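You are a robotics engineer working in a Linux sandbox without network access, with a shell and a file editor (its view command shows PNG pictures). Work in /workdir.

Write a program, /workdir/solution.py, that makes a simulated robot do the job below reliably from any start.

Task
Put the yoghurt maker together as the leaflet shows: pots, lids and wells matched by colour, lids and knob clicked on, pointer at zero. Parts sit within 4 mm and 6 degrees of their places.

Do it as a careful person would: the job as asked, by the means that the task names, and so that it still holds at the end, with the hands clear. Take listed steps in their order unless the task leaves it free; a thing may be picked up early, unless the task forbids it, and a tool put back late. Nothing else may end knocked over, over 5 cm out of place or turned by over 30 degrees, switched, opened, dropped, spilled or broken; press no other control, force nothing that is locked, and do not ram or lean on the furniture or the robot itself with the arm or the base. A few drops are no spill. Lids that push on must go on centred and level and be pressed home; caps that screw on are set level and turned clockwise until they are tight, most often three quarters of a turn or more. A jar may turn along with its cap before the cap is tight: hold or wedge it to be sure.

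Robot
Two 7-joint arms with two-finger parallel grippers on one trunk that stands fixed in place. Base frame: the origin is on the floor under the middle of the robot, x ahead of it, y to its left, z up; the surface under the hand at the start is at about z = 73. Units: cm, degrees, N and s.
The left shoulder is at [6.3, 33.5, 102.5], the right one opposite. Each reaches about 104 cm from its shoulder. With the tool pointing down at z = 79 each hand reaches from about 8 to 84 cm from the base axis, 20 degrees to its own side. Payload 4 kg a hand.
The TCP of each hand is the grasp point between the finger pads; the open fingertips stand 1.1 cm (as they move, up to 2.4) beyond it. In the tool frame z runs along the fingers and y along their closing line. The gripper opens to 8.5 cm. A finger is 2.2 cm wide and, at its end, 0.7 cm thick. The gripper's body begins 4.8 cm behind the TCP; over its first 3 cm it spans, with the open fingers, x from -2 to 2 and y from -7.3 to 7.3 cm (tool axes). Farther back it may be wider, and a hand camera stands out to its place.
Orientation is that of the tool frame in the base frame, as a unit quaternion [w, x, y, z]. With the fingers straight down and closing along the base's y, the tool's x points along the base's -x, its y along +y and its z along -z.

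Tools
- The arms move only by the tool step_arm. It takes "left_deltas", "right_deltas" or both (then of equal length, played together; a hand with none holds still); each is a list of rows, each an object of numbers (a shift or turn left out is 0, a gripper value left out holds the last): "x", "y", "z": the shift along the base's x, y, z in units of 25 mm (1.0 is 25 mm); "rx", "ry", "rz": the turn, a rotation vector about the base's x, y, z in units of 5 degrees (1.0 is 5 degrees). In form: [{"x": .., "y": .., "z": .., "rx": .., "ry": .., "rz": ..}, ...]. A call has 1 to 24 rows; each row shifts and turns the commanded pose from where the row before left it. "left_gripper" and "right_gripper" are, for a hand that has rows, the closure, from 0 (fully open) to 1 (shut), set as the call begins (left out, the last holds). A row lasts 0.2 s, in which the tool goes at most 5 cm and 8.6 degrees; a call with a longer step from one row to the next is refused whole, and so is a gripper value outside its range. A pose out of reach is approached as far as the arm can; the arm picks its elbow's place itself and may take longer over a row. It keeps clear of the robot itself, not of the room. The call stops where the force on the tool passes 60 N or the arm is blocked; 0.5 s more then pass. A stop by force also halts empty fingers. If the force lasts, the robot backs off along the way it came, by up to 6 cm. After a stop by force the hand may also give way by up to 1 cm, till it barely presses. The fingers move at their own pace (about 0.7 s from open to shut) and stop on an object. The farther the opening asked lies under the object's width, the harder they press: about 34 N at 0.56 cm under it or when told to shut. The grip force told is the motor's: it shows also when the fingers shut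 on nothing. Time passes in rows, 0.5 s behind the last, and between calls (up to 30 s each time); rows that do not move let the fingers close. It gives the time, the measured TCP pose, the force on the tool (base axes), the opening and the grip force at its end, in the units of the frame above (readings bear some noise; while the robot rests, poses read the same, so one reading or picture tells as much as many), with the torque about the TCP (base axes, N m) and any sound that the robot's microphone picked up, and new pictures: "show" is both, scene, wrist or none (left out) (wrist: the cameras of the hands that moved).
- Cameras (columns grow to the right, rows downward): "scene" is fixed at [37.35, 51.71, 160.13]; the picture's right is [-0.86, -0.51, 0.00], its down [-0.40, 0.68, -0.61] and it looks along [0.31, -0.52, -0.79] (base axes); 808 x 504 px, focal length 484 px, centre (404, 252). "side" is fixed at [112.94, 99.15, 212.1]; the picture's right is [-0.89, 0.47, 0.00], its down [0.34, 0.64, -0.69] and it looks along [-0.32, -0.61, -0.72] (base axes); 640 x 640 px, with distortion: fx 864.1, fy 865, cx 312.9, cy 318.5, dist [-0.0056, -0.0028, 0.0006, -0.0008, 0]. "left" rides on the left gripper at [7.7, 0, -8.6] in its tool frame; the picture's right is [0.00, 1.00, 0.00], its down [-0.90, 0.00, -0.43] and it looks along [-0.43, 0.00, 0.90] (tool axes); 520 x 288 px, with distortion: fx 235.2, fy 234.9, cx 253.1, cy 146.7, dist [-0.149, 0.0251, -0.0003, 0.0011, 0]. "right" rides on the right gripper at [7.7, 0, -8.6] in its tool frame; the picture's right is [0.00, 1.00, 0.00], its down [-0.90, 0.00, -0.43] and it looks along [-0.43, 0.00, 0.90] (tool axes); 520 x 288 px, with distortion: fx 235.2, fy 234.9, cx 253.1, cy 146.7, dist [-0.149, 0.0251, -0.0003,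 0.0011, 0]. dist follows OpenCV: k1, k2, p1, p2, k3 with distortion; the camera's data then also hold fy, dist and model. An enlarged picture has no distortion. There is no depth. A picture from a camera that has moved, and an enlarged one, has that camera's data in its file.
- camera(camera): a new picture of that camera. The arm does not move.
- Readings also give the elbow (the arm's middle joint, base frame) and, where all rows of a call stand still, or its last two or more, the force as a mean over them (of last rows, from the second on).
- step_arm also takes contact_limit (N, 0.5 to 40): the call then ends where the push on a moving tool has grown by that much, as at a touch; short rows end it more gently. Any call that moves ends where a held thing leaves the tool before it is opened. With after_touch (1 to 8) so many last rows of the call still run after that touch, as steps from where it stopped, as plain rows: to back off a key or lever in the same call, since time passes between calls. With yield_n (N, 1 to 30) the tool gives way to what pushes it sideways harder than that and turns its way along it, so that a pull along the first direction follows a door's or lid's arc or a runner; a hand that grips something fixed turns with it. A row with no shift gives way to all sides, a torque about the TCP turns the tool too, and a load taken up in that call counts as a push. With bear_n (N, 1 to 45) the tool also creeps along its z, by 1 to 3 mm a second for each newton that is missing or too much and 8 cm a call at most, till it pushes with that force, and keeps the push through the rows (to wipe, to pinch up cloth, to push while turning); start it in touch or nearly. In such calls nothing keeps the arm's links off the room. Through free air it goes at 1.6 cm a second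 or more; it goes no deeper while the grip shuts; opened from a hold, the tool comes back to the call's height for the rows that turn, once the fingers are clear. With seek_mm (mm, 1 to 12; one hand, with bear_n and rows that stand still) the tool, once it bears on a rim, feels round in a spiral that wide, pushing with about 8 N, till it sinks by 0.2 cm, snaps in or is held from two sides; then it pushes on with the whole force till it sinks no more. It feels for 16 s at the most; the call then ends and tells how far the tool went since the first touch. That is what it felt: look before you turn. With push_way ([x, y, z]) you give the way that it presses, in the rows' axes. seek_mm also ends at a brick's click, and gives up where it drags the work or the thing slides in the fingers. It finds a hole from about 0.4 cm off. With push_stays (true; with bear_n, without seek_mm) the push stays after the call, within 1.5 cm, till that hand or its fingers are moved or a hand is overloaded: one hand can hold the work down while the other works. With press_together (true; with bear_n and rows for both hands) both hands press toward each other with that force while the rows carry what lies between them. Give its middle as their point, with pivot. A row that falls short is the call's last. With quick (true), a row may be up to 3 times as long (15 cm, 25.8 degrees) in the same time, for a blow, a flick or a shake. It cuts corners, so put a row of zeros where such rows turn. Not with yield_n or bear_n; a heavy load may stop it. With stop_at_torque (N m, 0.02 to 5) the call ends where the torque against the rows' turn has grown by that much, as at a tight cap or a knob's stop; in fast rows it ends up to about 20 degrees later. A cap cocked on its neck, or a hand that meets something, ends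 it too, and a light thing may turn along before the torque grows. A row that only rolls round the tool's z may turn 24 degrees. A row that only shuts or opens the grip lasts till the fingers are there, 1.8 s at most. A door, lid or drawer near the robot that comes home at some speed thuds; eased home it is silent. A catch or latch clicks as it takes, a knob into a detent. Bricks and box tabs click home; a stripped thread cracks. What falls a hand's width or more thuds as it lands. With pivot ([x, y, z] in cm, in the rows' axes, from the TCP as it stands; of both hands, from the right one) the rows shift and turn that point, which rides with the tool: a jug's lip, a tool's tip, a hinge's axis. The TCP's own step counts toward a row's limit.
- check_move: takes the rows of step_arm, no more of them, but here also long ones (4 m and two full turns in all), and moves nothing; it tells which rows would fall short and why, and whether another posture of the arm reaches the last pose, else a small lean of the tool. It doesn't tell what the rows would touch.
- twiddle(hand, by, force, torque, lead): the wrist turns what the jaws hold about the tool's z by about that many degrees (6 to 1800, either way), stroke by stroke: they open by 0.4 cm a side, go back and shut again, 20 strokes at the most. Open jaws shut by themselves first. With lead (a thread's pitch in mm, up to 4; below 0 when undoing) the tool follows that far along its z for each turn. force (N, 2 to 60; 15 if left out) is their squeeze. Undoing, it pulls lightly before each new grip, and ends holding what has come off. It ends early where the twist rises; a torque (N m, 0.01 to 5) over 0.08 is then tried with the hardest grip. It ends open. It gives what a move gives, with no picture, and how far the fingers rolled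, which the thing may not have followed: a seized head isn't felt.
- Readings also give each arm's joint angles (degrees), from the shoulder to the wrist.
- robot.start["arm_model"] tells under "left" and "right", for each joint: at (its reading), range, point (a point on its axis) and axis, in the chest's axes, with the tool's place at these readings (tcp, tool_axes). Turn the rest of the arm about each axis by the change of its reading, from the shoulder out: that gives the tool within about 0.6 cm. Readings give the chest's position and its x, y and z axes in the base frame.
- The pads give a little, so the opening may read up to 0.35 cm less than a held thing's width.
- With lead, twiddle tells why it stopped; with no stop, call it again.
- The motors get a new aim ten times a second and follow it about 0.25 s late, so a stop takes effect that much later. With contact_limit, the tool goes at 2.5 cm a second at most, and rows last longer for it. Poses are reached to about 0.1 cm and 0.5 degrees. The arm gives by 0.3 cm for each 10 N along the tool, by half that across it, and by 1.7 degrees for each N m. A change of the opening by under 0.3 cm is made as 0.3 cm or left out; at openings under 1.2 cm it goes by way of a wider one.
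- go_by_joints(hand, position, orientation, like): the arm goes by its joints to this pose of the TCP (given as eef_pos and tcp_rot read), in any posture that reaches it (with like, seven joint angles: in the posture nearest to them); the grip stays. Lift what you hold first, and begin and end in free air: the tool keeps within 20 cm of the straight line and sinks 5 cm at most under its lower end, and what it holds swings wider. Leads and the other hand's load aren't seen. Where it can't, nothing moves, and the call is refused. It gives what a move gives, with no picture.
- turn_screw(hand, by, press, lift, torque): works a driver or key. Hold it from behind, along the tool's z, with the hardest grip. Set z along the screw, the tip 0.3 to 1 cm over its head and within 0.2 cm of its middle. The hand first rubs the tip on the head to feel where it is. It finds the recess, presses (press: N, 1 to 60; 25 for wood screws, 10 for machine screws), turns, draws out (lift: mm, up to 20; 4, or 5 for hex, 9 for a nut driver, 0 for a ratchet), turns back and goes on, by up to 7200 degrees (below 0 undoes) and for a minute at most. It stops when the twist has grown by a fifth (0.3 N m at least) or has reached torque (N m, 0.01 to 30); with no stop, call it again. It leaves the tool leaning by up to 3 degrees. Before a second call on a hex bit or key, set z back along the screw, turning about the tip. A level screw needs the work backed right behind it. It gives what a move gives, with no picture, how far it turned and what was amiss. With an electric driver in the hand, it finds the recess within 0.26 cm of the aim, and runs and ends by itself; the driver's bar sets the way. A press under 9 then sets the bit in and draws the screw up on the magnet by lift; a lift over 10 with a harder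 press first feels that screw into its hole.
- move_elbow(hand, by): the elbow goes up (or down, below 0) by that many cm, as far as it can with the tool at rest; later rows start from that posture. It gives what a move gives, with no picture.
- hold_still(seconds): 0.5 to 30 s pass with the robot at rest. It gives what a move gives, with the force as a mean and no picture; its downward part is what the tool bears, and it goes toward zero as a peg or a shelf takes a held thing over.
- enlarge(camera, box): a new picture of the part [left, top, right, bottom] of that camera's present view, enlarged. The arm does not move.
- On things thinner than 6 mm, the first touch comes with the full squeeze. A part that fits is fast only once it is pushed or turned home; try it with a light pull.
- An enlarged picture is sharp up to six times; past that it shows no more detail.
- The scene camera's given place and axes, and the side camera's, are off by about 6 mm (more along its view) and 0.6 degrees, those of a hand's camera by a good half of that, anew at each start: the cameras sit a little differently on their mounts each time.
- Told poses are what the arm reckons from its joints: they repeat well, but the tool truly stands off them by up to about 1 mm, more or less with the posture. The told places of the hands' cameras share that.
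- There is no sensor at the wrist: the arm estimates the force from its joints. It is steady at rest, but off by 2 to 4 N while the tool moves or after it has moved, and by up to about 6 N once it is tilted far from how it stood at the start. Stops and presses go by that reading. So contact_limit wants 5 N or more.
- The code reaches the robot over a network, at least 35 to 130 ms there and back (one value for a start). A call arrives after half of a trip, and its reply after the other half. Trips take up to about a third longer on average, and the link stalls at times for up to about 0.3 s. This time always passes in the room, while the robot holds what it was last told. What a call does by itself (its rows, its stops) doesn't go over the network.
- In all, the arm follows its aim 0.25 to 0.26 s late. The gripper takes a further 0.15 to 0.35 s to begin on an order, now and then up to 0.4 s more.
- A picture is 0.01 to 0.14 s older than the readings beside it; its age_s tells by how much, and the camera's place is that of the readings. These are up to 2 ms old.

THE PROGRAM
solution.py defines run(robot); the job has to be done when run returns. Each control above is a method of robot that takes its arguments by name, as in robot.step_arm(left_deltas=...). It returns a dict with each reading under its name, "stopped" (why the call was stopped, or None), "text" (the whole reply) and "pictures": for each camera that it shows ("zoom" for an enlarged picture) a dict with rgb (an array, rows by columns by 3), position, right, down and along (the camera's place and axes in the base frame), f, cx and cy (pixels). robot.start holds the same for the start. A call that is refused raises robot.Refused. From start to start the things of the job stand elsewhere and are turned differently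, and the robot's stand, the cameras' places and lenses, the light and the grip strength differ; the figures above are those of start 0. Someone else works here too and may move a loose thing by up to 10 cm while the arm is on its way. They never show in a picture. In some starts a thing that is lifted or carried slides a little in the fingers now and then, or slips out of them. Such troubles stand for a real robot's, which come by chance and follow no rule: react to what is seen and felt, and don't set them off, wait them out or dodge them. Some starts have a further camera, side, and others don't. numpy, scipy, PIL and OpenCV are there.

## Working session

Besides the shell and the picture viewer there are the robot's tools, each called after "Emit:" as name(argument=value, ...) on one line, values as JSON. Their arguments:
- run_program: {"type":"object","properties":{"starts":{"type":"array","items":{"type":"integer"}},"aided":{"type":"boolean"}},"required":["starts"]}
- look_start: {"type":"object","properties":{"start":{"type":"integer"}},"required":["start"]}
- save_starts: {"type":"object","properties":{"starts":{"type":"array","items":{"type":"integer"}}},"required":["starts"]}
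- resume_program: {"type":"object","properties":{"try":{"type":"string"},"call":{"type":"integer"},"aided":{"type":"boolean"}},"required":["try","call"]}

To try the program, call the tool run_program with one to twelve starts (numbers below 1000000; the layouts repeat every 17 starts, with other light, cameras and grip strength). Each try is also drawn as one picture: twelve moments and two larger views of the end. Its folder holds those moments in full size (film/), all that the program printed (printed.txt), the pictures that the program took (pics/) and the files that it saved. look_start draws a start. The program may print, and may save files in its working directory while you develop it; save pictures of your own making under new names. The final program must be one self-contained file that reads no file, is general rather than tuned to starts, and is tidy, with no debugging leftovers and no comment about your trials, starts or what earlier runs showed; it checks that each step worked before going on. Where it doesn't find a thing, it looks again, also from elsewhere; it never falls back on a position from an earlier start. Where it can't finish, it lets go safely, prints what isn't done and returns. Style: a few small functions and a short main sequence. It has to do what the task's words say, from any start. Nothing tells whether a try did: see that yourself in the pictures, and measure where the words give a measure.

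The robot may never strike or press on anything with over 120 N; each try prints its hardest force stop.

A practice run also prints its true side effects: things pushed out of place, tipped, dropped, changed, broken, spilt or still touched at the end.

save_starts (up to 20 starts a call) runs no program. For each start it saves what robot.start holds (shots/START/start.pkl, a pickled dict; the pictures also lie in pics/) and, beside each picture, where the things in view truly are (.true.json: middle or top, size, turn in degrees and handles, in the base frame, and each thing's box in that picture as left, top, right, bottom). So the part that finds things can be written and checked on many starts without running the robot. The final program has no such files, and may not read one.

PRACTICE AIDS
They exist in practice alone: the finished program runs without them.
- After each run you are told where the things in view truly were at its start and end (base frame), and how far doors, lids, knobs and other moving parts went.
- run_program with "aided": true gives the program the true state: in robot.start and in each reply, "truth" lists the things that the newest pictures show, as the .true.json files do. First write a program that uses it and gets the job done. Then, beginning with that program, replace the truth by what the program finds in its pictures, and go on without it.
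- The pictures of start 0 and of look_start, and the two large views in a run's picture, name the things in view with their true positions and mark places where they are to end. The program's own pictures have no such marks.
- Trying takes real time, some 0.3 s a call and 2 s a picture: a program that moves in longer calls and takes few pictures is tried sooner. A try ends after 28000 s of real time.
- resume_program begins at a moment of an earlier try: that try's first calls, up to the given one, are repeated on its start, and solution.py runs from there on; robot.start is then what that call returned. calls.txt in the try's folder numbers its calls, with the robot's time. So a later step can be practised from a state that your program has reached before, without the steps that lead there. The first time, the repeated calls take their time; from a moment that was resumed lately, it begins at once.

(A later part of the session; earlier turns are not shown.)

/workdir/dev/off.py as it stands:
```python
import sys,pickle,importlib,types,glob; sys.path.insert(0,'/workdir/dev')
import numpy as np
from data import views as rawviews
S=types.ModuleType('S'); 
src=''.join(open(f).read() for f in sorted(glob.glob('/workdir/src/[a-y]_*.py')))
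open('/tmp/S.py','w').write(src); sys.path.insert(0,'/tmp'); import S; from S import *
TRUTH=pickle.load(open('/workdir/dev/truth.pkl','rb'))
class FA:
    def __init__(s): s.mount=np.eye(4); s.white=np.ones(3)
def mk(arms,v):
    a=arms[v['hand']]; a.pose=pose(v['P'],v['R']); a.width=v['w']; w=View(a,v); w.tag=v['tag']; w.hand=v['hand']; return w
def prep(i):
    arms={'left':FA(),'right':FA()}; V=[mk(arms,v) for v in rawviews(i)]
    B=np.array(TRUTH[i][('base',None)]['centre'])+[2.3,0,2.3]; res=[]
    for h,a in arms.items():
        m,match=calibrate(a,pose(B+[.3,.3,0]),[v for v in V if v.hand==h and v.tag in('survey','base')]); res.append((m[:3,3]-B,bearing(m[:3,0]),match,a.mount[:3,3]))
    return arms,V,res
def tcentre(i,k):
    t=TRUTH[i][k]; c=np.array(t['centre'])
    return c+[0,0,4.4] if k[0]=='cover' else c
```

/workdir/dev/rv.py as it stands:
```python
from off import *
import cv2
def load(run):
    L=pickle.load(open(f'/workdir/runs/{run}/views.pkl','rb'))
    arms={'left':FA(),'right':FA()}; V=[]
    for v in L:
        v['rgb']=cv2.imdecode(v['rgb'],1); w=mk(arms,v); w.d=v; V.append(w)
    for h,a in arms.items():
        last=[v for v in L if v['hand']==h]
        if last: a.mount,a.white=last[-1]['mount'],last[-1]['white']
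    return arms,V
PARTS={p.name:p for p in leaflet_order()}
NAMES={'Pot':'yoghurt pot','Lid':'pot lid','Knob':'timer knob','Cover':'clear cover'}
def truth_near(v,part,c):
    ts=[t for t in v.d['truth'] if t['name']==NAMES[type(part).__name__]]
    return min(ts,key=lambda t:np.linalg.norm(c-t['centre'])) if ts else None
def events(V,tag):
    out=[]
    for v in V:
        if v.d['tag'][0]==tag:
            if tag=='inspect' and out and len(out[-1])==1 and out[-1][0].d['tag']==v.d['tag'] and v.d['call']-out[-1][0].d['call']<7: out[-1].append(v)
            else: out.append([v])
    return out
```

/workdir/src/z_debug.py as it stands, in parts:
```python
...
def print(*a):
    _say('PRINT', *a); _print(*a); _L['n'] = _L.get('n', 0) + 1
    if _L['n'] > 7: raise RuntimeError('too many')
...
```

```bash
cd /workdir; cat runs/015_start17/log.txt | cut -c1-230 | head -130
```

```text
[ 45    70] learn_maker  maker [68.37, -9.36, 79.0] yaw -0.01 mounts [[0.05, -0.17, -0.14], [-0.03, -0.05, -0.07]] best 0.00 cpu 3.2
[ 45    70] survey  green pot ([86.6, -31.0, 76.4], 1); yellow pot ([67.9, -59.3, 75.6], 89); red pot ([78.4, -34.7, 78.0], 1); green lid ([58.1, -38.5, 75.3], 1); yellow lid ([57.9, -27.6, 75.3], 1); red lid ([59.4, 9.9, 75.4], 5
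[ 50   105] inspect green pot at [86.8, -30.9, 76.4] err [-0.01, 0.19, 0.0] tilt 0.0/0 seat  best 0.50 cpu 0.7
[ 50   105] plan green pot right direct lean [20.0, -0.0] yaw 0 cpu 0.2
[ 54   111] pick green pot RAISED Setback('it has moved') best 0.21
[ 54   111] PRINT green pot: it has moved; looking again
[ 82   140] survey  green pot ([86.7, -31.0, 76.3], 1); yellow pot ([67.9, -59.2, 75.8], 89); red pot ([78.4, -34.7, 78.1], 1); green lid ([58.1, -38.6, 75.3], 1); yellow lid ([57.9, -27.7, 75.3], 0); red lid ([59.4, 9.8, 75.4], 4
[ 88   169] inspect green pot at [86.7, -30.8, 76.4] err [-0.06, 0.26, 0.0] tilt 0.0/0 seat  best 0.49 cpu 0.6
[ 88   169] plan green pot right direct lean [20.0, -0.0] yaw 0 cpu 0.2
[ 92   176] pick green pot RAISED Setback('it has moved') best 0.23
[ 92   176] PRINT green pot: it has moved; looking again
[120   205] survey  green pot ([86.6, -31.0, 76.4], 1); yellow pot ([67.9, -59.2, 75.7], 89); red pot ([78.4, -34.7, 78.0], 1); green lid ([58.1, -38.6, 75.3], 2); yellow lid ([57.9, -27.6, 75.3], 0); red lid ([59.4, 9.8, 75.4], 3
[125   237] inspect green pot at [86.8, -30.9, 76.4] err [0.01, 0.19, 0.0] tilt 0.0/0 seat  best 0.51 cpu 0.6
[125   237] plan green pot right direct lean [29.0, 8.0] yaw 15 cpu 0.1
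[133   252] pick green pot at [86.7, -30.9, 76.4] err [-0.1, 0.01, 0.0] tilt 0.0/0 w 5.28 best 0.31 cpu 0.1
[135   254] check_grip green pot prior at [72.2, -17.4, 90.0] err [-0.07, 0.16, 0.35] tilt 0.3/1 | new at [72.2, -17.4, 90.0] err [-0.07, 0.16, 0.35] tilt 0.3/1 | d [0.0, 0.0, 0.0] 0.0 best 0.00 cpu 0.2
[139   265]       right {'contact_limit': 8} [72.27, -17.51, 82.55] w 5.28 F [-0.0, -1.0, 0.0] [] the force on the tool changed by as much
[141   268] seat green pot [0.08, -0.02, 0.43] clicked False best 0.00 cpu 0.2
[146   274] inspect green pot at [72.3, -17.3, 80.4] err [-0.09, 0.12, -0.11] tilt 0.0/0 seat [0.04, 0.08, -0.11] best 0.41 cpu 0.6
[151   283] inspect yellow pot at [67.9, -59.2, 75.6] err [0.01, 0.21, -0.07] tilt 89.7/90 seat  best 0.72 cpu 0.3
[151   283] plan yellow pot right ASIDE lean [0.0, -0.0] yaw 90 cpu 0.4
[159   300] pick yellow pot at [67.9, -59.3, 75.6] err [0.02, 0.04, 0.03] tilt 89.7/90 w 5.28 best 0.65 cpu 0.1
[161   303] check_grip yellow pot prior at [66.3, -48.3, 89.1] err [0.13, 0.07, -0.04] tilt 89.8/90 | new at [66.3, -48.3, 89.1] err [0.13, 0.07, -0.04] tilt 89.8/90 | d [0.0, -0.0, 0.0] 0.0 best 0.00 cpu 0.2
[163   310]       right {'contact_limit': 8} [64.86, -48.36, 77.44] w 5.24 F [0.0, 0.0, -0.0] [] the force on the tool changed by as much
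[165   313] set_aside yellow pot [-5.94, -39.0, -3.37] clicked False best 0.00 cpu 0.3
[171   324] inspect yellow pot at [66.2, -48.5, 77.2] err [0.03, 0.17, -0.02] tilt 90.4/90 seat  best 0.72 cpu 0.3
[171   324] plan yellow pot right ASIDE lean [50.0, 1.0] yaw 1 cpu 0.3
[180   339] pick yellow pot at [66.2, -48.4, 77.2] err [-0.1, 0.16, 0.08] tilt 90.4/90 w 5.24 best 0.74 cpu 0.1
[182   344] check_grip yellow pot prior at [66.3, -48.2, 89.7] err [-0.07, -0.02, 0.1] tilt 0.3/0 | new at [66.3, -48.2, 89.7] err [-0.07, -0.02, 0.1] tilt 0.3/0 | d [0.0, 0.0, 0.0] 0.0 best 0.00 cpu 0.2
[184   351]       right {'contact_limit': 8} [66.32, -48.66, 79.66] w 5.21 F [-1.0, 1.0, -1.0] [] the force on the tool changed by as much
[186   354] set_aside yellow pot [-5.84, -39.12, -2.45] clicked False best 0.00 cpu 0.3
[192   364] inspect yellow pot at [66.4, -48.3, 77.9] err [-0.1, 0.16, 0.0] tilt 0.0/0 seat  best 0.60 cpu 0.6
[192   364] plan yellow pot right direct lean [10.0, 3.0] yaw 15 cpu 0.3
[200   378] pick yellow pot at [66.4, -48.3, 77.9] err [0.02, 0.08, 0.0] tilt 0.0/0 w 5.28 best 0.44 cpu 0.1
[202   381] check_grip yellow pot prior at [72.3, -9.3, 89.9] err [0.0, 0.04, -0.03] tilt 0.5/0 | new at [72.3, -9.3, 89.9] err [0.0, 0.04, -0.03] tilt 0.5/0 | d [0.0, 0.0, 0.0] 0.0 best 0.00 cpu 0.2
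[205   388]       right {'contact_limit': 8} [72.2, -9.49, 82.09] w 5.28 F [-0.0, -1.0, -0.0] [] the force on the tool changed by as much
[207   391] seat yellow pot [0.03, -0.04, -0.05] clicked False best 0.00 cpu 0.2
[212   397] inspect yellow pot at [72.3, -9.4, 80.3] err [-0.01, 0.05, -0.15] tilt 0.0/0 seat [0.02, 0.01, -0.15] best 0.57 cpu 0.6
[216   402] inspect red pot at [78.6, -34.8, 77.9] err [-0.04, 0.12, 0.0] tilt 0.0/0 seat  best 0.60 cpu 0.3
[216   402] plan red pot right direct lean [20.0, -0.0] yaw -1 cpu 0.2
[224   415] pick red pot at [78.5, -34.7, 77.9] err [-0.06, 0.18, 0.0] tilt 0.0/0 w 5.28 best 0.29 cpu 0.1
[226   418] check_grip red pot prior at [72.3, -1.4, 89.9] err [-0.02, 0.03, 0.0] tilt 0.2/0 | new at [72.1, -1.6, 90.2] err [-0.16, -0.21, 0.32] tilt 14.5/0 | d [-0.15, 0.0, -0.4] 14.3 best 0.00 cpu 0.2
[229   425]       right {'contact_limit': 8} [72.27, -1.58, 83.6] w 5.28 F [2.0, -2.0, -0.0] [] the force on the tool changed by as much
[230   436]       right {'bear_n': 10} [72.16, -2.51, 82.56] w 5.28 F [1.0, -0.0, 0.0] ['the right tool went since the first touch: [-0.11, -0.93, -1.05]'] it sank and bears again, or is held from
[231   448]       right {'bear_n': 10} [72.22, -1.91, 81.97] w 5.28 F [-0.0, -1.0, 0.0] ['the right tool went since the first touch: [0.05, 0.61, -0.57]'] it sank and bears again, or is held from
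[233   450] seat red pot [-0.04, -0.47, 0.22] clicked False best 0.00 cpu 0.2
[238   457] inspect red pot at [72.3, -1.2, 80.5] err [-0.03, 0.18, -0.04] tilt 0.0/0 seat [0.0, 0.14, -0.04] best 0.49 cpu 0.6
[242   463] inspect green lid at [58.2, -38.5, 75.2] err [-0.04, 0.16, 0.0] tilt 0.0/0 seat  best 0.75 cpu 0.4
[242   463] plan green lid right direct lean [10.0, -3.0] yaw -16 cpu 0.3
[250   477] pick green lid at [58.1, -38.5, 75.2] err [-0.06, 0.18, 0.0] tilt 0.0/0 w 5.69 best 0.73 cpu 0.1
[252   480] check_grip green lid prior at [72.3, -17.4, 87.1] err [-0.1, -0.01, -0.07] tilt 0.1/1 | new at [72.3, -17.4, 87.1] err [-0.1, -0.01, -0.07] tilt 0.1/1 | d [-0.0, 0.0, -0.0] 0.0 best 0.00 cpu 0.1
[254   484]       right {'contact_limit': 8} [72.36, -17.35, 85.49] w 5.69 F [-1.0, -1.0, 3.0] [] the force on the tool changed by as much
[257   489] seat green lid [0.13, 0.02, 0.07] clicked False best 0.00 cpu 0.2
[263   495] inspect green lid at [72.3, -17.2, 83.6] err [-0.09, 0.22, -0.13] tilt 0.0/0 seat [0.04, 0.18, 0.07] best 0.72 cpu 0.3
[266   502]       right {'contact_limit': 8} [72.3, -17.17, 86.73] w 0.0 F [-1.0, -0.0, 3.0] [] the force on the tool changed by as much
[267   503]       right {'bear_n': 40} [72.34, -17.2, 86.54] w 0.0 F [-12.0, -2.0, 37.0] ['heard: snap'] 
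[268   504] press_home green lid [0.04, 0.18, 0.07] clicked True best 0.00 cpu 0.1
[274   512] inspect green lid at [72.4, -17.2, 83.5] err [-0.04, 0.18, -0.02] tilt 0.0/0 seat [0.09, 0.15, -0.02] best 0.71 cpu 0.4
[278   517] inspect yellow lid at [57.9, -27.6, 75.2] err [-0.06, 0.16, 0.0] tilt 0.0/0 seat  best 0.81 cpu 0.3
[278   517] plan yellow lid right direct lean [5.0, -9.0] yaw -61 cpu 0.4
[286   533] pick yellow lid at [58.0, -27.6, 75.2] err [-0.04, 0.18, 0.0] tilt 0.0/0 w 5.69 best 0.79 cpu 0.1
[288   537] check_grip yellow lid prior at [72.3, -9.5, 87.4] err [-0.01, 0.03, -0.01] tilt 0.4/1 | new at [72.3, -9.5, 87.4] err [-0.01, 0.03, -0.01] tilt 0.4/1 | d [0.0, -0.0, 0.0] 0.0 best 0.00 cpu 0.2
[290   541]       right {'contact_limit': 8} [72.26, -9.47, 85.55] w 5.69 F [1.0, -0.0, 2.0] [] the force on the tool changed by as much
[293   546] seat yellow lid [0.17, 0.04, 0.36] clicked False best 0.00 cpu 0.2
[299   552] inspect yellow lid at [72.3, -9.2, 83.6] err [-0.11, 0.16, -0.11] tilt 0.0/0 seat [0.02, 0.12, 0.09] best 0.78 cpu 0.4
[302   559]       right {'contact_limit': 8} [72.54, -8.99, 86.95] w 0.0 F [-1.0, 0.0, 3.0] [] the force on the tool changed by as much
[303   561]       right {'bear_n': 40} [72.62, -8.97, 86.8] w 0.0 F [-12.0, -5.0, 38.0] ['heard: snap'] 
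[304   562] press_home yellow lid [0.02, 0.12, 0.09] clicked True best 0.00 cpu 0.1
[310   570] inspect yellow lid at [72.4, -9.2, 83.4] err [-0.01, 0.18, -0.09] tilt 0.0/0 seat [0.12, 0.14, -0.09] best 0.78 cpu 0.4
[314   575] inspect red lid at [59.3, 9.9, 75.2] err [-0.09, 0.22, 0.0] tilt 0.0/0 seat  best 0.81 cpu 0.4
[314   575] plan red lid right direct lean [10.0, 17.0] yaw 60 cpu 0.4
[322   590] pick red lid at [59.3, 9.9, 75.2] err [-0.0, 0.11, 0.0] tilt 0.0/0 w 5.69 best 0.76 cpu 0.1
[324   592] check_grip red lid prior at [72.3, -1.4, 87.3] err [0.02, 0.11, -0.11] tilt 0.2/0 | new at [72.3, -1.4, 87.3] err [0.02, 0.11, -0.11] tilt 0.2/0 | d [0.0, 0.0, -0.0] 0.0 best 0.00 cpu 0.1
[326   596]       right {'contact_limit': 8} [72.2, -1.49, 85.46] w 5.69 F [1.0, -1.0, 2.0] [] the force on the tool changed by as much
[329   600] seat red lid [0.16, 0.07, 0.07] clicked False best 0.00 cpu 0.2
[335   607] inspect red lid at [72.3, -1.2, 83.5] err [-0.09, 0.19, -0.15] tilt 0.0/0 seat [0.04, 0.15, 0.05] best 0.76 cpu 0.4
[338   613]       right {'contact_limit': 8} [72.59, -0.92, 86.94] w 0.0 F [0.0, 0.0, 2.0] ['heard: snap'] the force on the tool changed by as much
[340   616] press_home red lid [0.04, 0.15, 0.05] clicked True best 0.00 cpu 0.1
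[346   623] inspect red lid at [72.4, -1.2, 83.6] err [-0.04, 0.18, -0.13] tilt 0.0/0 seat [0.09, 0.14, 0.07] best 0.74 cpu 0.3
[350   629] inspect purple pot at [80.9, -46.5, 77.9] err [-0.01, 0.14, 0.0] tilt 0.0/0 seat  best 0.45 cpu 0.7
[350   629] plan purple pot right direct lean [19.0, -5.0] yaw -15 cpu 0.3
[354   635] pick purple pot RAISED Setback('it has moved') best 0.24
[354   635] PRINT purple pot: it has moved; looking again
[382   664] survey  purple pot ([80.8, -46.5, 77.6], 1); orange pot ([68.6, -38.0, 78.1], 3); blue pot ([66.4, -29.2, 78.2], 3); purple lid ([55.3, -51.4, 75.2], 0); orange lid ([77.1, 9.8, 75.4], 1); blue lid ([68.2, 9.8, 75.4], 
[387   687] inspect purple pot at [80.9, -46.5, 77.9] err [-0.03, 0.12, 0.0] tilt 0.0/0 seat  best 0.45 cpu 0.6
[387   687] plan purple pot right direct lean [19.0, -5.0] yaw -15 cpu 0.3
[391   693] pick purple pot RAISED Setback('it has moved') best 0.24
[391   693] PRINT purple pot: it has moved; looking again
[419   722] survey  purple pot ([80.8, -46.5, 77.6], 2); orange pot ([68.7, -38.0, 78.2], 4); blue pot ([66.4, -29.3, 78.1], 1); purple lid ([55.3, -51.3, 75.3], 1); orange lid ([77.1, 9.8, 75.4], 1); blue lid ([68.2, 9.8, 75.4], 
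[424   744] inspect purple pot at [80.9, -46.5, 77.9] err [-0.02, 0.1, 0.0] tilt 0.0/0 seat  best 0.46 cpu 0.6
[424   744] plan purple pot right direct lean [19.0, -5.0] yaw -15 cpu 0.2
[428   750] pick purple pot RAISED Setback('it has moved') best 0.22
[428   750] PRINT purple pot: it has moved; looking again
[456   778] survey  purple pot ([80.8, -46.6, 77.5], 2); orange pot ([68.6, -38.1, 78.2], 5); blue pot ([66.4, -29.2, 78.3], 3); purple lid ([55.3, -51.3, 75.3], 1); orange lid ([77.1, 9.8, 75.4], 1); blue lid ([68.2, 9.8, 75.4], 
[461   801] inspect purple pot at [80.8, -46.4, 77.9] err [-0.06, 0.2, 0.0] tilt 0.0/0 seat  best 0.45 cpu 0.5
[461   801] plan purple pot right direct lean [17.0, -10.0] yaw -30 cpu 0.3
[469   815] pick purple pot at [80.6, -46.5, 77.9] err [-0.26, 0.21, 0.0] tilt 0.0/0 w 5.24 best 0.26 cpu 0.1
[471   818] check_grip purple pot prior at [64.4, -17.3, 89.9] err [-0.29, 0.16, -0.02] tilt 0.2/1 | new at [64.1, -17.2, 90.1] err [-0.6, 0.25, 0.24] tilt 16.1/1 | d [-0.22, 0.0, -0.36] 16.0 best 0.00 cpu 0.1
[474   825]       right {'contact_limit': 8} [64.26, -17.17, 83.62] w 5.24 F [0.0, 0.0, -1.0] [] the force on the tool changed by as much
[475   837]       right {'bear_n': 10} [63.26, -16.64, 82.5] w 5.24 F [2.0, 1.0, -0.0] ['the right tool went since the first touch: [-1.08, 0.55, -1.14]'] it sank and bears again, or is held from
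[477   839] seat purple pot [-1.01, 0.62, 0.59] clicked False best 0.00 cpu 0.2
[482   845] inspect purple pot at [64.0, -17.0, 80.8] err [-0.04, 0.21, -0.22] tilt 17.4/17 seat [-0.51, 0.37, 0.28] best 0.55 cpu 0.8
[482   845] plan purple pot right direct lean [17.0, -5.0] yaw -15 cpu 0.3
[490   858] pick purple pot at [64.1, -17.0, 80.8] err [0.05, 0.34, -0.22] tilt 17.4/16 w 5.24 best 0.39 cpu 0.1
[492   860] check_grip purple pot prior at [64.5, -17.4, 89.8] err [-0.04, 0.12, -0.21] tilt 0.3/2 | new at [64.5, -17.4, 89.8] err [-0.04, 0.12, -0.21] tilt 0.3/2 | d [-0.0, -0.0, 0.0] 0.0 best 0.00 cpu 0.2
[496   870]       right {'contact_limit': 8} [64.59, -17.35, 82.01] w 5.24 F [3.0, -0.0, -0.0] [] the force on the tool changed by as much
[498   872] seat purple pot [0.06, -0.02, -0.16] clicked False best 0.00 cpu 0.3
[504   880] inspect purple pot at [64.5, -17.3, 80.4] err [-0.08, 0.07, -0.13] tilt 0.0/0 seat [0.05, 0.03, -0.13] best 0.49 cpu 0.7
[508   886] inspect orange pot at [68.7, -37.9, 77.9] err [-0.04, 0.21, 0.0] tilt 0.0/0 seat  best 0.63 cpu 0.3
[508   886] plan orange pot right direct lean [-0.0, 0.0] yaw -30 cpu 0.3
[517   900] pick orange pot at [68.8, -38.0, 77.9] err [0.11, 0.09, 0.0] tilt 0.0/0 w 5.21 best 0.56 cpu 0.1
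[519   903] check_grip orange pot prior at [64.4, -9.5, 90.0] err [0.09, 0.15, 0.0] tilt 0.2/0 | new at [64.4, -9.5, 90.0] err [0.09, 0.15, 0.0] tilt 0.2/0 | d [0.0, 0.0, 0.0] 0.0 best 0.00 cpu 0.2
[522   911]       right {'contact_limit': 8} [64.57, -9.34, 82.13] w 5.21 F [2.0, 2.0, -0.0] [] the force on the tool changed by as much
[524   914] seat orange pot [0.1, 0.02, -0.01] clicked False best 0.00 cpu 0.3
[529   919] inspect orange pot at [64.4, -9.4, 80.3] err [-0.06, 0.1, -0.16] tilt 0.0/0 seat [-0.03, -0.04, -0.16] best 0.42 cpu 0.6
[533   925] inspect blue pot at [66.4, -29.3, 77.9] err [-0.08, 0.2, 0.0] tilt 0.0/0 seat  best 0.50 cpu 0.6
[533   925] plan blue pot right direct lean [10.0, 3.0] yaw 15 cpu 0.4
[541   940]       right {} [66.28, -29.34, 91.02] w 0.84 F [-0.0, 1.0, -0.0] [] the held thing left the tool; the comman
[541   940] pick blue pot RAISED Setback('it slipped out of the fingers') best 0.31
[541   940] PRINT blue pot: it slipped out of the fingers; looking again
[569   969] survey  blue pot ([66.0, -29.1, 78.2], 1); purple lid ([55.3, -51.4, 75.2], 1); orange lid ([77.1, 9.8, 75.4], 2); blue lid ([68.2, 9.8, 75.4], 2); knob ([48.7, -6.0, 75.5], 2); cover ([61.6, 26.9, 84.1], 0) best 0.83 
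[575   990] inspect blue pot at [66.0, -29.1, 77.9] err [-0.07, 0.21, 0.0] tilt 0.0/0 seat  best 0.50 cpu 0.6
[575   990] plan blue pot right direct lean [10.0, -0.0] yaw -1 cpu 0.4
[583  1004] pick blue pot at [66.0, -29.1, 77.9] err [-0.06, -0.01, 0.0] tilt 0.0/0 w 5.16 best 0.34 cpu 0.1
[585  1007] check_grip blue pot prior at [64.5, -1.3, 89.9] err [-0.1, 0.0, -0.07] tilt 0.6/0 | new at [64.5, -1.3, 89.9] err [-0.1, 0.0, -0.07] tilt 0.6/0 | d [0.0, -0.0, 0.0] 0.0 best 0.00 cpu 0.2
[588  1014]       right {'contact_limit': 8} [64.41, -1.46, 82.22] w 5.16 F [-2.0, -2.0, -2.0] [] the force on the tool changed by as much
[590  1017] seat blue pot [-0.0, -0.05, 0.02] clicked False best 0.00 cpu 0.2
[595  1022] inspect blue pot at [64.3, -1.3, 80.4] err [-0.29, 0.15, -0.11] tilt 0.0/0 seat [-0.16, 0.11, -0.11] best 0.51 cpu 0.6
[599  1029] inspect purple lid at [55.4, -51.2, 75.2] err [-0.01, 0.15, 0.0] tilt 0.0/0 seat  best 0.72 cpu 0.3
[599  1029] plan purple lid right direct lean [-0.0, 0.0] yaw -15 cpu 0.2
```

```bash
cd /workdir; grep -E "^(25[2-7]|28[89]|29[0-3]|32[4-9]) " runs/015_start17/moves.txt; grep -E "^ *(25[3-6])" runs/015_start17/calls.txt | cut -c1-600; sed -n 130,200p runs/015_start17/log.txt | cut -c1-200
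```

```text
253 481 ('seat', 'green lid') right [72.27, -17.37, 88.38] J [8.8, 52.6, -5.2, 54.7, -0.8, 64.1, 30.5] n 3
254 484 ('seat', 'green lid') right [72.36, -17.35, 85.49] J [8.6, 54.4, -5.3, 56.5, -0.9, 60.5, 30.5] n 10
255 485 ('seat', 'green lid') right [72.39, -17.35, 85.44] J [8.6, 54.4, -5.4, 56.6, -0.9, 60.3, 30.5] n 4
256 487 ('seat', 'green lid') right [72.35, -17.37, 85.48] J [8.5, 54.3, -5.4, 56.8, -0.9, 60.2, 30.5] n 1
257 489 ('seat', 'green lid') right [72.27, -17.35, 87.62] J [8.8, 53.3, -5.3, 54.6, -0.7, 63.8, 30.1] n 3
289 539 ('seat', 'yellow lid') right [72.06, -9.44, 88.16] J [10.5, 57.4, -20.5, 47.6, 14.2, 67.9, 20.0] n 3
290 541 ('seat', 'yellow lid') right [72.26, -9.47, 85.55] J [10.5, 58.9, -19.9, 49.3, 14.4, 64.7, 19.5] n 10
291 543 ('seat', 'yellow lid') right [72.27, -9.46, 85.5] J [10.4, 58.4, -19.8, 50.5, 14.5, 63.2, 19.3] n 5
292 544 ('seat', 'yellow lid') right [72.35, -9.43, 85.45] J [10.4, 58.4, -19.7, 50.5, 14.4, 63.1, 19.3] n 1
293 546 ('seat', 'yellow lid') right [72.12, -9.43, 87.39] J [10.7, 58.0, -20.0, 47.5, 13.8, 67.5, 19.8] n 3
325 593 ('seat', 'red lid') right [72.03, -1.52, 88.4] J [13.6, 55.0, -21.7, 55.4, 13.1, 53.2, 15.4] n 3
326 596 ('seat', 'red lid') right [72.2, -1.49, 85.46] J [13.6, 56.9, -21.1, 57.0, 13.4, 49.7, 15.4] n 10
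327 597 ('seat', 'red lid') right [72.24, -1.49, 85.43] J [13.3, 56.8, -21.3, 57.6, 13.2, 48.7, 15.5] n 4
328 599 ('seat', 'red lid') right [72.25, -1.48, 85.34] J [13.4, 56.8, -21.2, 57.8, 13.2, 48.5, 15.4] n 1
329 600 ('seat', 'red lid') right [72.11, -1.48, 87.77] J [13.6, 55.5, -21.4, 55.7, 12.8, 52.4, 15.5] n 3
253 481.4 s step_arm
254 483.8 s step_arm
255 485.2 s step_arm
256 487.3 s step_arm
[599  1029] plan purple lid right direct lean [-0.0, 0.0] yaw -15 cpu 0.2
[607  1043] pick purple lid at [55.4, -51.3, 75.2] err [-0.01, 0.05, -0.1] tilt 0.0/1 w 5.69 best 0.71 cpu 0.1
[609  1046] check_grip purple lid prior at [64.4, -17.2, 87.3] err [-0.1, 0.07, -0.12] tilt 0.2/1 | new at [64.4, -17.2, 87.3] err [-0.1, 0.07, -0.12] tilt 0.2/1 | d [-0.0, -0.0, 0.0] 0.0 best 0.00 cp
[612  1051]       right {'contact_limit': 8} [64.49, -17.39, 85.2] w 5.69 F [1.0, -0.0, 2.0] [] the force on the tool changed by as much
[615  1055] seat purple lid [0.12, -0.03, 0.07] clicked False best 0.00 cpu 0.2
[621  1062] inspect purple lid at [64.6, -17.2, 83.6] err [-0.05, 0.19, -0.14] tilt 0.0/0 seat [0.08, 0.15, 0.06] best 0.72 cpu 0.4
[624  1069]       right {'contact_limit': 8} [64.56, -17.25, 86.74] w 0.0 F [0.0, -1.0, 1.0] [] the force on the tool changed by as much
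[625  1071]       right {'bear_n': 40} [64.64, -17.23, 86.57] w 0.0 F [-14.0, -4.0, 40.0] ['heard: snap'] 
[626  1072] press_home purple lid [0.08, 0.15, 0.06] clicked True best 0.00 cpu 0.1
[632  1079] inspect purple lid at [64.5, -17.2, 83.5] err [-0.07, 0.18, -0.03] tilt 0.0/0 seat [0.06, 0.14, -0.03] best 0.72 cpu 0.4
[636  1085] inspect orange lid at [77.1, 9.9, 75.2] err [-0.1, 0.23, 0.0] tilt 0.0/0 seat  best 0.84 cpu 0.3
[636  1085] plan orange lid left direct lean [17.0, -10.0] yaw -30 cpu 0.2
[646  1106] pick orange lid at [77.1, 9.8, 75.2] err [-0.13, 0.06, 0.0] tilt 0.0/0 w 5.69 best 0.74 cpu 0.2
[648  1108] check_grip orange lid prior at [64.5, -9.4, 87.4] err [-0.14, 0.12, -0.0] tilt 0.1/0 | new at [64.5, -9.4, 87.4] err [-0.14, 0.12, -0.0] tilt 0.1/0 | d [0.0, 0.0, -0.0] 0.0 best 0.00 cpu 0
[650  1111]       left {'contact_limit': 8} [64.38, -9.26, 86.11] w 5.69 F [-1.0, -0.0, -0.0] [] the force on the tool changed by as much
[651  1129]       left {'bear_n': 10} [64.5, -9.2, 85.39] w 5.69 F [-3.0, -1.0, 6.0] ['the left tool went since the first touch: [0.12, 0.04, -0.05]'] 
[653  1132]       left {} [64.5, -9.22, 85.18] w 7.15 F [1.0, -1.0, -0.0] ['heard: snap'] 
[654  1133] seat orange lid [0.19, -0.04, 0.06] clicked False best 0.00 cpu 0.2
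[660  1140] inspect orange lid at [64.6, -9.4, 83.4] err [-0.1, 0.09, -0.06] tilt 0.0/0 seat [0.13, -0.05, -0.06] best 0.75 cpu 0.4
[664  1151]       right {'contact_limit': 8} [64.49, -9.46, 86.61] w 0.0 F [-0.0, 1.0, 3.0] [] the force on the tool changed by as much
[666  1154] press_home orange lid [0.13, -0.05, -0.06] clicked True best 0.00 cpu 0.1
[672  1161] inspect orange lid at [64.6, -9.3, 83.4] err [-0.08, 0.22, -0.07] tilt 0.0/0 seat [0.15, 0.07, -0.07] best 0.77 cpu 0.4
[676  1166] inspect blue lid at [68.2, 9.9, 75.2] err [-0.1, 0.22, 0.0] tilt 0.0/0 seat  best 0.84 cpu 0.3
[676  1166] plan blue lid left direct lean [5.0, -9.0] yaw -60 cpu 0.4
[685  1186] pick blue lid at [68.2, 9.8, 75.2] err [-0.08, 0.1, 0.0] tilt 0.0/0 w 5.69 best 0.78 cpu 0.1
[687  1187] check_grip blue lid prior at [64.5, -1.4, 87.5] err [-0.15, 0.04, -0.04] tilt 0.2/1 | new at [64.5, -1.4, 87.5] err [-0.15, 0.04, -0.04] tilt 0.2/1 | d [0.0, 0.0, 0.0] 0.0 best 0.00 cpu 0.
[689  1191]       left {'contact_limit': 8} [64.37, -1.26, 85.26] w 5.69 F [-1.0, 1.0, -0.0] [] the force on the tool changed by as much
[692  1195] seat blue lid [0.15, -0.05, 0.1] clicked False best 0.00 cpu 0.1
[698  1202] inspect blue lid at [64.6, -1.4, 83.6] err [-0.07, 0.06, -0.14] tilt 0.0/0 seat [0.16, -0.08, 0.06] best 0.75 cpu 0.4
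[701  1208]       left {'contact_limit': 8} [64.6, -1.46, 86.76] w 0.0 F [-0.0, -1.0, 2.0] [] the force on the tool changed by as much
[702  1210]       left {'bear_n': 40} [64.62, -1.49, 86.58] w 0.0 F [-11.0, 6.0, 37.0] ['heard: snap'] 
[703  1211] press_home blue lid [0.16, -0.08, 0.06] clicked True best 0.00 cpu 0.1
[709  1218] inspect blue lid at [64.6, -1.5, 83.5] err [-0.1, 0.05, -0.03] tilt 0.0/0 seat [0.13, -0.09, -0.03] best 0.74 cpu 0.4
[714  1226] inspect knob at [48.7, -6.1, 75.4] err [-0.12, 0.02, 0.0] tilt 0.0/0 yawerr -0.1 seat  best 0.66 cpu 0.6
[714  1226] plan knob right direct lean [0.0, 0.0] yaw -16 cpu 0.5
[723  1244] pick knob at [48.7, -5.9, 75.4] err [-0.09, 0.07, -0.1] tilt 0.0/0 yawerr -0.1 w 2.95 best 0.64 cpu 0.1
[725  1246] check_grip knob prior at [56.8, -16.9, 87.4] err [-0.06, 0.09, -0.02] tilt 0.1/0 yawerr -0.4 | new at [56.8, -16.9, 87.4] err [-0.06, 0.09, -0.02] tilt 0.1/0 yawerr -0.4 | d [0.0, -0.0, 0.
[727  1252]       right {'contact_limit': 8} [56.93, -16.91, 80.61] w 2.95 F [1.0, -1.0, 3.0] [] the force on the tool changed by as much
[728  1254]       right {'contact_limit': 28} [57.13, -16.89, 80.04] w 2.95 F [1.0, -2.0, 3.0] [] the force on the tool changed by as much
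[730  1257] seat knob [0.26, -0.03, 0.11] clicked False best 0.00 cpu 0.2
[735  1262] inspect knob at [56.8, -16.8, 78.1] err [-0.08, 0.18, -0.07] tilt 0.0/0 yawerr 0.4 seat [-0.04, 0.04, 0.03] best 0.71 cpu 0.7
[735  1262] plan knob right direct lean [-0.0, 0.0] yaw 0 cpu 0.6
[743  1276] pick knob at [56.8, -16.8, 78.1] err [-0.1, 0.17, -0.07] tilt 0.0/0 yawerr 1.4 w 2.95 best 0.55 cpu 0.1
[745  1278] check_grip knob prior at [56.8, -16.9, 87.3] err [-0.16, 0.13, -0.09] tilt 0.1/0 yawerr 3.8 | new at [56.8, -16.9, 87.3] err [-0.16, 0.13, -0.09] tilt 0.1/0 yawerr 3.8 | d [-0.0, -0.0, 0.0
[747  1283]       right {'contact_limit': 8} [56.84, -16.87, 80.58] w 2.95 F [-2.0, 1.0, 1.0] [] the force on the tool changed by as much
[748  1285]       right {'contact_limit': 28} [57.11, -16.93, 80.0] w 2.95 F [-1.0, -0.0, -0.0] [] the force on the tool changed by as much
[750  1288] seat knob [0.27, -0.08, 0.03] clicked False best 0.00 cpu 0.2
[755  1295] inspect knob at [56.8, -16.8, 78.1] err [-0.1, 0.16, -0.13] tilt 0.0/0 yawerr -0.3 seat [-0.07, 0.02, -0.03] best 0.68 cpu 0.6
[755  1295] plan knob right direct lean [0.0, 0.0] yaw 0 cpu 0.6
[763  1309] pick knob at [56.8, -16.8, 78.1] err [-0.1, 0.16, -0.13] tilt 0.0/0 yawerr 0.7 w 2.95 best 0.57 cpu 0.1
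[765  1310] check_grip knob prior at [56.9, -16.9, 87.4] err [-0.1, 0.03, -0.08] tilt 0.0/0 yawerr 1.1 | new at [56.9, -16.9, 87.4] err [-0.1, 0.03, -0.08] tilt 0.0/0 yawerr 1.1 | d [-0.0, 0.0, 0.0] 0
[768  1317]       right {'contact_limit': 8} [56.94, -16.89, 80.55] w 2.95 F [-0.0, -1.0, 0.0] [] the force on the tool changed by as much
[769  1318]       right {'contact_limit': 28} [56.89, -16.91, 79.83] w 2.95 F [-9.0, -2.0, 22.0] ['heard: snap'] 
[771  1322] seat knob [-0.07, -0.06, -0.15] clicked True best 0.00 cpu 0.2
[778  1331] inspect knob at [56.8, -16.8, 78.0] err [-0.06, 0.18, -0.09] tilt 0.0/0 yawerr 0.3 seat [-0.02, 0.04, -0.09] best 0.67 cpu 0.6
[783  1338] inspect cover at [61.6, 26.8, 79.5] err [-0.09, 0.0, -0.17] tilt 0.0/0 yawerr 0.1 seat  best 0.93 cpu 0.8
[783  1338] plan cover left direct lean [14.0, 14.0] yaw 45 cpu 0.3
[792  1353] pick cover at [61.5, 26.8, 79.5] err [-0.15, -0.02, -0.17] tilt 0.0/0 yawerr 0.1 w 3.19 best 0.89 cpu 0.1
[794  1357] check_grip cover prior at [68.4, -9.4, 92.6] err [-0.03, 0.1, -0.15] tilt 0.4/0 yawerr 0.2 | new at [68.4, -9.4, 92.6] err [-0.03, 0.1, -0.15] tilt 0.4/0 yawerr 0.2 | d [0.0, -0.0, 0.0] 0.
[799  1366]       left {'contact_limit': 8} [68.22, -9.14, 88.6] w 3.19 F [-1.0, 2.0, -2.0] [] the force on the tool changed by as much
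[801  1369] seat cover [0.09, -0.02, -0.17] clicked False best 0.00 cpu 0.1
[806  1374] inspect cover at [68.4, -9.4, 82.1] err [-0.08, 0.08, -0.19] tilt 0.0/0 yawerr 0.1 seat [0.05, -0.06, -0.19] best 0.91 cpu 0.8
[808  1380] PRINT The yoghurt maker is put together.
```

```bash
cd /workdir; cat > solution.py <<'E'
def run(robot):
    def show(tag, r):
        print(tag, r['clock'], r['right_eef_pos'], r['right_contact_force'], r['right_ft_torque'], r['stopped'], [l for l in r['text'].splitlines() if l.startswith('heard')])
    show('start', robot.start)
    r = robot.step_arm(right_deltas=[{'z': -.15}] * 4 + [{}], contact_limit=28); show('pos', r)
    r = robot.step_arm(right_deltas=[{}] * 3); show('still', r)
    r = robot.step_arm(right_deltas=[{}] * 3); show('still', r)
    r = robot.step_arm(right_deltas=[{}] * 6, bear_n=28, push_way=[0, 0, -1]); show('bear28', r)
    r = robot.step_arm(right_deltas=[{}] * 6, bear_n=34, push_way=[0, 0, -1]); show('bear34', r)
    r = robot.step_arm(right_deltas=[{}], right_gripper=.15); show('open', r)
    r = robot.step_arm(right_deltas=[{'z': 1}] * 2); show('up', r)
E
```

```text
(no output)
```

Emit:
resume_program(try="015_start17", call=254, aided=true)

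```text
start 17: the program ran to its end; ended at 495 s after 7 calls; force stops 0; side effects: none; picture: runs/016_start17/film.png
truly, at the start (base frame, cm): yoghurt pot middle [78.6, -34.9, 77.9], turned 106.0 degrees; yoghurt pot middle [67.9, -59.4, 75.7], turned -180.0 degrees; yoghurt pot middle [86.8, -31.1, 76.4], turned 29.0 degrees; yoghurt pot middle [66.5, -29.5, 77.9], turned -90.0 degrees; yoghurt pot middle [68.7, -38.1, 77.9], turned 146.0 degrees; yoghurt pot middle [80.9, -46.6, 77.9], turned -173.0 degrees; clear cover middle [61.7, 26.8, 79.7], turned -180.0 degrees; pot lid middle [59.4, 9.7, 75.2], turned -90.0 degrees; pot lid middle [58.0, -27.8, 75.2], turned -99.0 degrees; pot lid middle [58.2, -38.7, 75.2], turned -69.0 degrees; pot lid middle [68.3, 9.7, 75.2], turned -90.0 degrees; pot lid middle [77.2, 9.7, 75.2], turned -90.0 degrees; pot lid middle [55.4, -51.4, 75.2], turned -167.0 degrees; timer knob middle [48.8, -6.1, 75.4], turned -111.0 degrees; yoghurt maker base middle [66.1, -9.5, 76.7], turned -90.0 degrees; yoghurt maker board middle [65.0, -9.5, 73.7], turned -90.0 degrees
truly, at the end (base frame, cm): yoghurt pot middle [72.4, -1.4, 80.5], turned -178.0 degrees; yoghurt pot middle [72.3, -9.4, 80.5], turned -85.0 degrees; yoghurt pot middle [72.5, -17.4, 80.5], turned 80.0 degrees; yoghurt pot middle [66.5, -29.5, 77.9], turned -90.0 degrees; yoghurt pot middle [68.7, -38.1, 77.9], turned 146.0 degrees; yoghurt pot middle [80.9, -46.6, 77.9], turned -173.0 degrees; clear cover middle [61.7, 26.8, 79.7], turned -180.0 degrees; pot lid middle [59.4, 9.7, 75.2], turned -90.0 degrees; pot lid middle [58.0, -27.8, 75.2], turned -99.0 degrees; pot lid middle [72.5, -17.4, 83.5], turned -11.0 degrees; pot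 lid middle [68.3, 9.7, 75.2], turned -90.0 degrees; pot lid middle [77.2, 9.7, 75.2], turned -90.0 degrees; pot lid middle [55.4, -51.4, 75.2], turned -167.0 degrees; timer knob middle [48.8, -6.1, 75.4], turned -111.0 degrees; yoghurt maker base middle [66.1, -9.5, 76.7], turned -90.0 degrees; yoghurt maker board middle [65.0, -9.5, 73.7], turned -90.0 degrees
start 483.8 [72.34, -17.35, 85.5] [-0.9, -0.6, 2.9] [0.03, -0.04, -0.02] stopped in row 9 (right hand): the force on the tool changed by as much as was asked; the commanded pose now lies on the row's line, as far along as the tool got []
pos 485.4 [72.37, -17.36, 85.45] [-6.5, -2.7, 19.7] [0.13, -0.03, -0.04] None []
still 486.6 [72.38, -17.36, 85.45] [-6.3, -2.8, 19.5] [0.13, -0.03, -0.04] None []
still 487.9 [72.39, -17.37, 85.45] [-6.0, -2.7, 19.4] [0.14, -0.04, -0.04] None []
bear28 489.7 [72.46, -17.33, 85.01] [-6.0, -3.1, 25.6] [0.07, 0.2, 0.0] None ['heard: snap']
bear34 491.5 [72.67, -17.16, 83.87] [-4.8, -0.9, 29.4] [-0.01, 0.28, -0.02] None []
open 493.5 [72.66, -17.17, 83.86] [0.8, -0.2, 2.2] [-0.05, 0.08, 0.04] None []
up 494.5 [72.22, -17.35, 86.59] [0.7, 0.2, -0.5] [0.09, 0.16, -0.04] None []
```

```bash
cd /workdir/dev; cat > t1.py <<'E'
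from rv import *
for run in ['015_start17','015_start21','015_start25','015_start27','014_start3']:
    arms,V=load(run)
    print(run)
    last={}
    for v in V:
        for t in v.d['truth']:
            if t['name']=='pot lid' and t['centre'][2]>82 and t['centre'][2]<85:
                k=(round(t['centre'][0]/4),round(t['centre'][1]/4))
                s=(t['centre'],t['tilt'])
                if last.get(k)!=s: print('  ',v.d['call'],v.d['tag'],s, {a:b for a,b in t.items() if a not in('centre','tilt','name','box','size','yaw')} if k not in last and len(last)==0 else '')
                last[k]=s
E
OMP_NUM_THREADS=1 python t1.py | cut -c1-200; grep -n "snap\|bear_n': 40" ../runs/015_start2[157]/log.txt | cut -c1-170
```

```text
015_start17
   261 ('inspect', 'green lid') ([72.4, -17.4, 83.7], 0) {'foot_top_z': [82.9, 84.4]}
   272 ('inspect', 'green lid') ([72.4, -17.4, 83.5], 0) 
   297 ('inspect', 'yellow lid') ([72.4, -9.4, 83.7], 0) 
   308 ('inspect', 'yellow lid') ([72.4, -9.4, 83.5], 0) 
   333 ('inspect', 'red lid') ([72.4, -1.4, 83.7], 0) 
   619 ('inspect', 'purple lid') ([64.6, -17.4, 83.7], 0) 
   630 ('inspect', 'purple lid') ([64.6, -17.4, 83.5], 0) 
   658 ('inspect', 'orange lid') ([72.5, -9.4, 83.5], 0) 
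   658 ('inspect', 'orange lid') ([72.5, -17.4, 83.5], 0) 
   658 ('inspect', 'orange lid') ([64.7, -9.5, 83.5], 0) 
   670 ('inspect', 'orange lid') ([72.5, -1.4, 83.7], 0) 
   696 ('inspect', 'blue lid') ([64.7, -1.5, 83.7], 0) 
   707 ('inspect', 'blue lid') ([64.7, -1.5, 83.5], 0) 
015_start21
   270 ('inspect', 'green lid') ([67.4, -2.5, 83.7], 0) {'foot_top_z': [82.9, 84.4]}
   282 ('inspect', 'green lid') ([67.5, -2.4, 83.5], 0) 
   308 ('inspect', 'yellow lid') ([67.5, 5.5, 83.7], 0) 
   320 ('inspect', 'yellow lid') ([67.4, 5.5, 83.5], 0) 
   346 ('inspect', 'red lid') ([67.3, 13.5, 83.5], 0) 
   449 ('inspect', 'purple lid') ([59.7, -2.5, 83.7], 0) 
   460 ('inspect', 'purple lid') ([59.7, -2.5, 83.5], 0) 
   487 ('check_grip', 'orange lid') ([67.4, 13.5, 83.5], 0) 
   499 ('inspect', 'orange lid') ([59.5, 5.5, 83.7], 0) 
   510 ('inspect', 'orange lid') ([59.6, 5.5, 83.5], 0) 
   537 ('inspect', 'blue lid') ([59.6, 13.6, 83.5], 0) 
015_start25
   190 ('inspect', 'green lid') ([62.5, -2.4, 83.7], 0) {'foot_top_z': [82.9, 84.4]}
   202 ('inspect', 'green lid') ([62.5, -2.4, 83.5], 0) 
   228 ('inspect', 'yellow lid') ([62.4, 5.6, 83.7], 0) 
   240 ('inspect', 'yellow lid') ([62.5, 5.5, 83.5], 0) 
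   268 ('inspect', 'red lid') ([62.4, 13.5, 83.7], 0) 
   279 ('inspect', 'red lid') ([62.4, 13.4, 83.7], 0) 
015_start27
   165 ('inspect', 'green lid') ([72.4, 2.4, 83.7], 0) {'foot_top_z': [82.9, 84.4]}
   176 ('inspect', 'green lid') ([72.5, 2.4, 83.7], 0) 
   202 ('inspect', 'yellow lid') ([72.5, 10.6, 83.5], 0) 
   227 ('inspect', 'red lid') ([72.5, 18.5, 83.9], 10) 
   238 ('inspect', 'red lid') ([72.4, 18.6, 83.5], 0) 
014_start3
   155 ('inspect', 'green lid') ([57.3, -2.4, 83.5], 0) {'foot_top_z': [82.8, 84.3]}
   187 ('inspect', 'yellow lid') ([57.4, 5.6, 83.5], 0) 
   187 ('inspect', 'yellow lid') ([57.3, -2.5, 83.5], 0) 
   212 ('inspect', 'red lid') ([57.3, 13.5, 83.5], 0) 
   321 ('inspect', 'purple lid') ([49.7, -2.5, 83.7], 0) 
   332 ('inspect', 'purple lid') ([49.7, -2.4, 83.5], 0) 
   364 ('inspect', 'orange lid') ([49.7, 5.4, 83.5], 0) 
   394 ('inspect', 'blue lid') ([57.3, 5.6, 83.5], 0) 
   394 ('inspect', 'blue lid') ([49.7, 13.5, 83.5], 0) 
   394 ('inspect', 'blue lid') ([49.7, 5.5, 83.5], 0) 
   553 ('inspect', 'knob') ([57.4, 5.6, 83.5], 0) 
../runs/015_start21/log.txt:60:[277   518]       right {'bear_n': 40} [67.55, -2.61, 86.57] w 0.0 F [-10.0, -6.0, 38.0] ['heard: snap'] 
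../runs/015_start21/log.txt:71:[315   577]       left {'bear_n': 40} [67.61, 5.34, 86.51] w 0.0 F [-13.0, 7.0, 37.0] ['heard: snap'] 
../runs/015_start21/log.txt:80:[340   616]       left {'contact_limit': 28} [67.44, 13.29, 85.15] w 5.68 F [-6.0, 3.0, 19.0] ['heard: snap'] 
../runs/015_start21/log.txt:114:[455   793]       right {'bear_n': 40} [59.81, -2.63, 86.58] w 0.0 F [-10.0, -8.0, 39.0] ['heard: snap'] 
../runs/015_start21/log.txt:130:[505   901]       left {'bear_n': 40} [59.62, 5.32, 86.53] w 0.0 F [-12.0, 7.0, 38.0] ['heard: snap'] 
../runs/015_start21/log.txt:139:[531   955]       left {'contact_limit': 28} [59.62, 13.49, 85.03] w 5.68 F [-6.0, -2.0, 26.0] ['heard: snap'] 
../runs/015_start21/log.txt:158:[604  1072]       right {'contact_limit': 28} [52.04, -1.99, 79.81] w 2.96 F [-3.0, -1.0, 18.0] ['heard: snap'] 
../runs/015_start25/log.txt:47:[197   357]       right {'bear_n': 40} [62.26, -2.4, 86.52] w 0.0 F [-9.0, -8.0, 38.0] ['heard: snap'] 
../runs/015_start25/log.txt:58:[235   415]       left {'bear_n': 40} [62.32, 5.49, 86.56] w 0.0 F [-13.0, 4.0, 38.0] ['heard: snap'] 
../runs/015_start25/log.txt:66:[263   454]       left {} [62.4, 13.47, 84.84] w 7.15 F [-1.0, 0.0, 0.0] ['heard: snap'] 
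../runs/015_start27/log.txt:39:[170   324]       left {'contact_limit': 8} [72.84, 2.32, 86.91] w 0.0 F [2.0, -0.0, 1.0] ['heard: snap'] the force on the tool changed by 
../runs/015_start27/log.txt:48:[196   378]       left {'contact_limit': 28} [72.41, 10.76, 85.13] w 5.67 F [-7.0, -1.0, 23.0] ['heard: snap'] 
../runs/015_start27/log.txt:59:[233   434]       left {'bear_n': 40} [72.68, 18.48, 86.54] w 0.0 F [-9.0, 2.0, 35.0] ['heard: snap'] 
```

```bash
cd /workdir; cat > dev/exp_lib.py <<'E'
import numpy as np
from scipy.spatial.transform import Rotation as Ro
class H:
    def __init__(s, robot, name): s.robot, s.n, s.r = robot, name, robot.start
    def show(s, tag):
        r, n = s.r, s.n
        print(tag, r['clock'], r[n+'_eef_pos'], 'w', r[n+'_grip_width'], 'F', r[n+'_contact_force'], (r['stopped'] or '')[30:70], [l for l in r['text'].splitlines() if l.startswith('heard')])
    def step(s, tag, rows, **k):
        s.r = s.robot.step_arm(**{s.n+'_deltas': rows}, **k); s.show(tag)
    def go(s, tag, p, R=None, stride=4, **k):
        r, n = s.r, s.n
        R0 = Ro.from_quat(np.roll(r[n+'_tcp_rot'], -1)); R = R0 if R is None else R
        d = np.array(p) - r[n+'_eef_pos']; rv = (R * R0.inv()).as_rotvec(degrees=True)
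        c = 1 + int(max(np.linalg.norm(d) / stride, np.linalg.norm(rv) / 8))
        s.step(tag, [dict(zip(('x','y','z','rx','ry','rz'), np.r_[d/c/2.5, rv/c/5].tolist()))] * c + [{}], **k)
    def truth(s, *names):
        r = s.robot.camera(camera=s.n)
        print('   ', [(t['name'][-4:], t['centre'], t['tilt'], t['yaw']) for t in r['truth'] if any(a in t['name'] for a in names) and t['centre'][2] > 77.95])
DOWN = Ro.from_quat([0, 1, 0, 0])
E
cat dev/exp_lib.py > solution.py; cat >> solution.py <<'E'
def run(robot):
    h = H(robot, 'right'); h.show('start')
    h.go('over', [72.4, -1.45, 92], DOWN); h.go('over', [72.4, -1.45, 92], DOWN, right_gripper=.16)
    h.truth('pot')
    h.go('down', [72.4, -1.45, 85.2], stride=1)
    h.step('grip', [{}], right_gripper=1)
    h.go('lift', [72.4, -1.45, 86.7], stride=.5)
    h.truth('pot')
    h.go('down', [72.4, -1.45, 85.2], stride=.5)
    h.truth('pot')
    h.go('press', [72.4, -1.45, 82.7], stride=.5, contact_limit=28)
    h.truth('pot')
    h.step('open', [{}], right_gripper=.16)
    h.step('up', [{'z': 1}] * 3)
    h.truth('pot')
E
```

```text
(no output)
```

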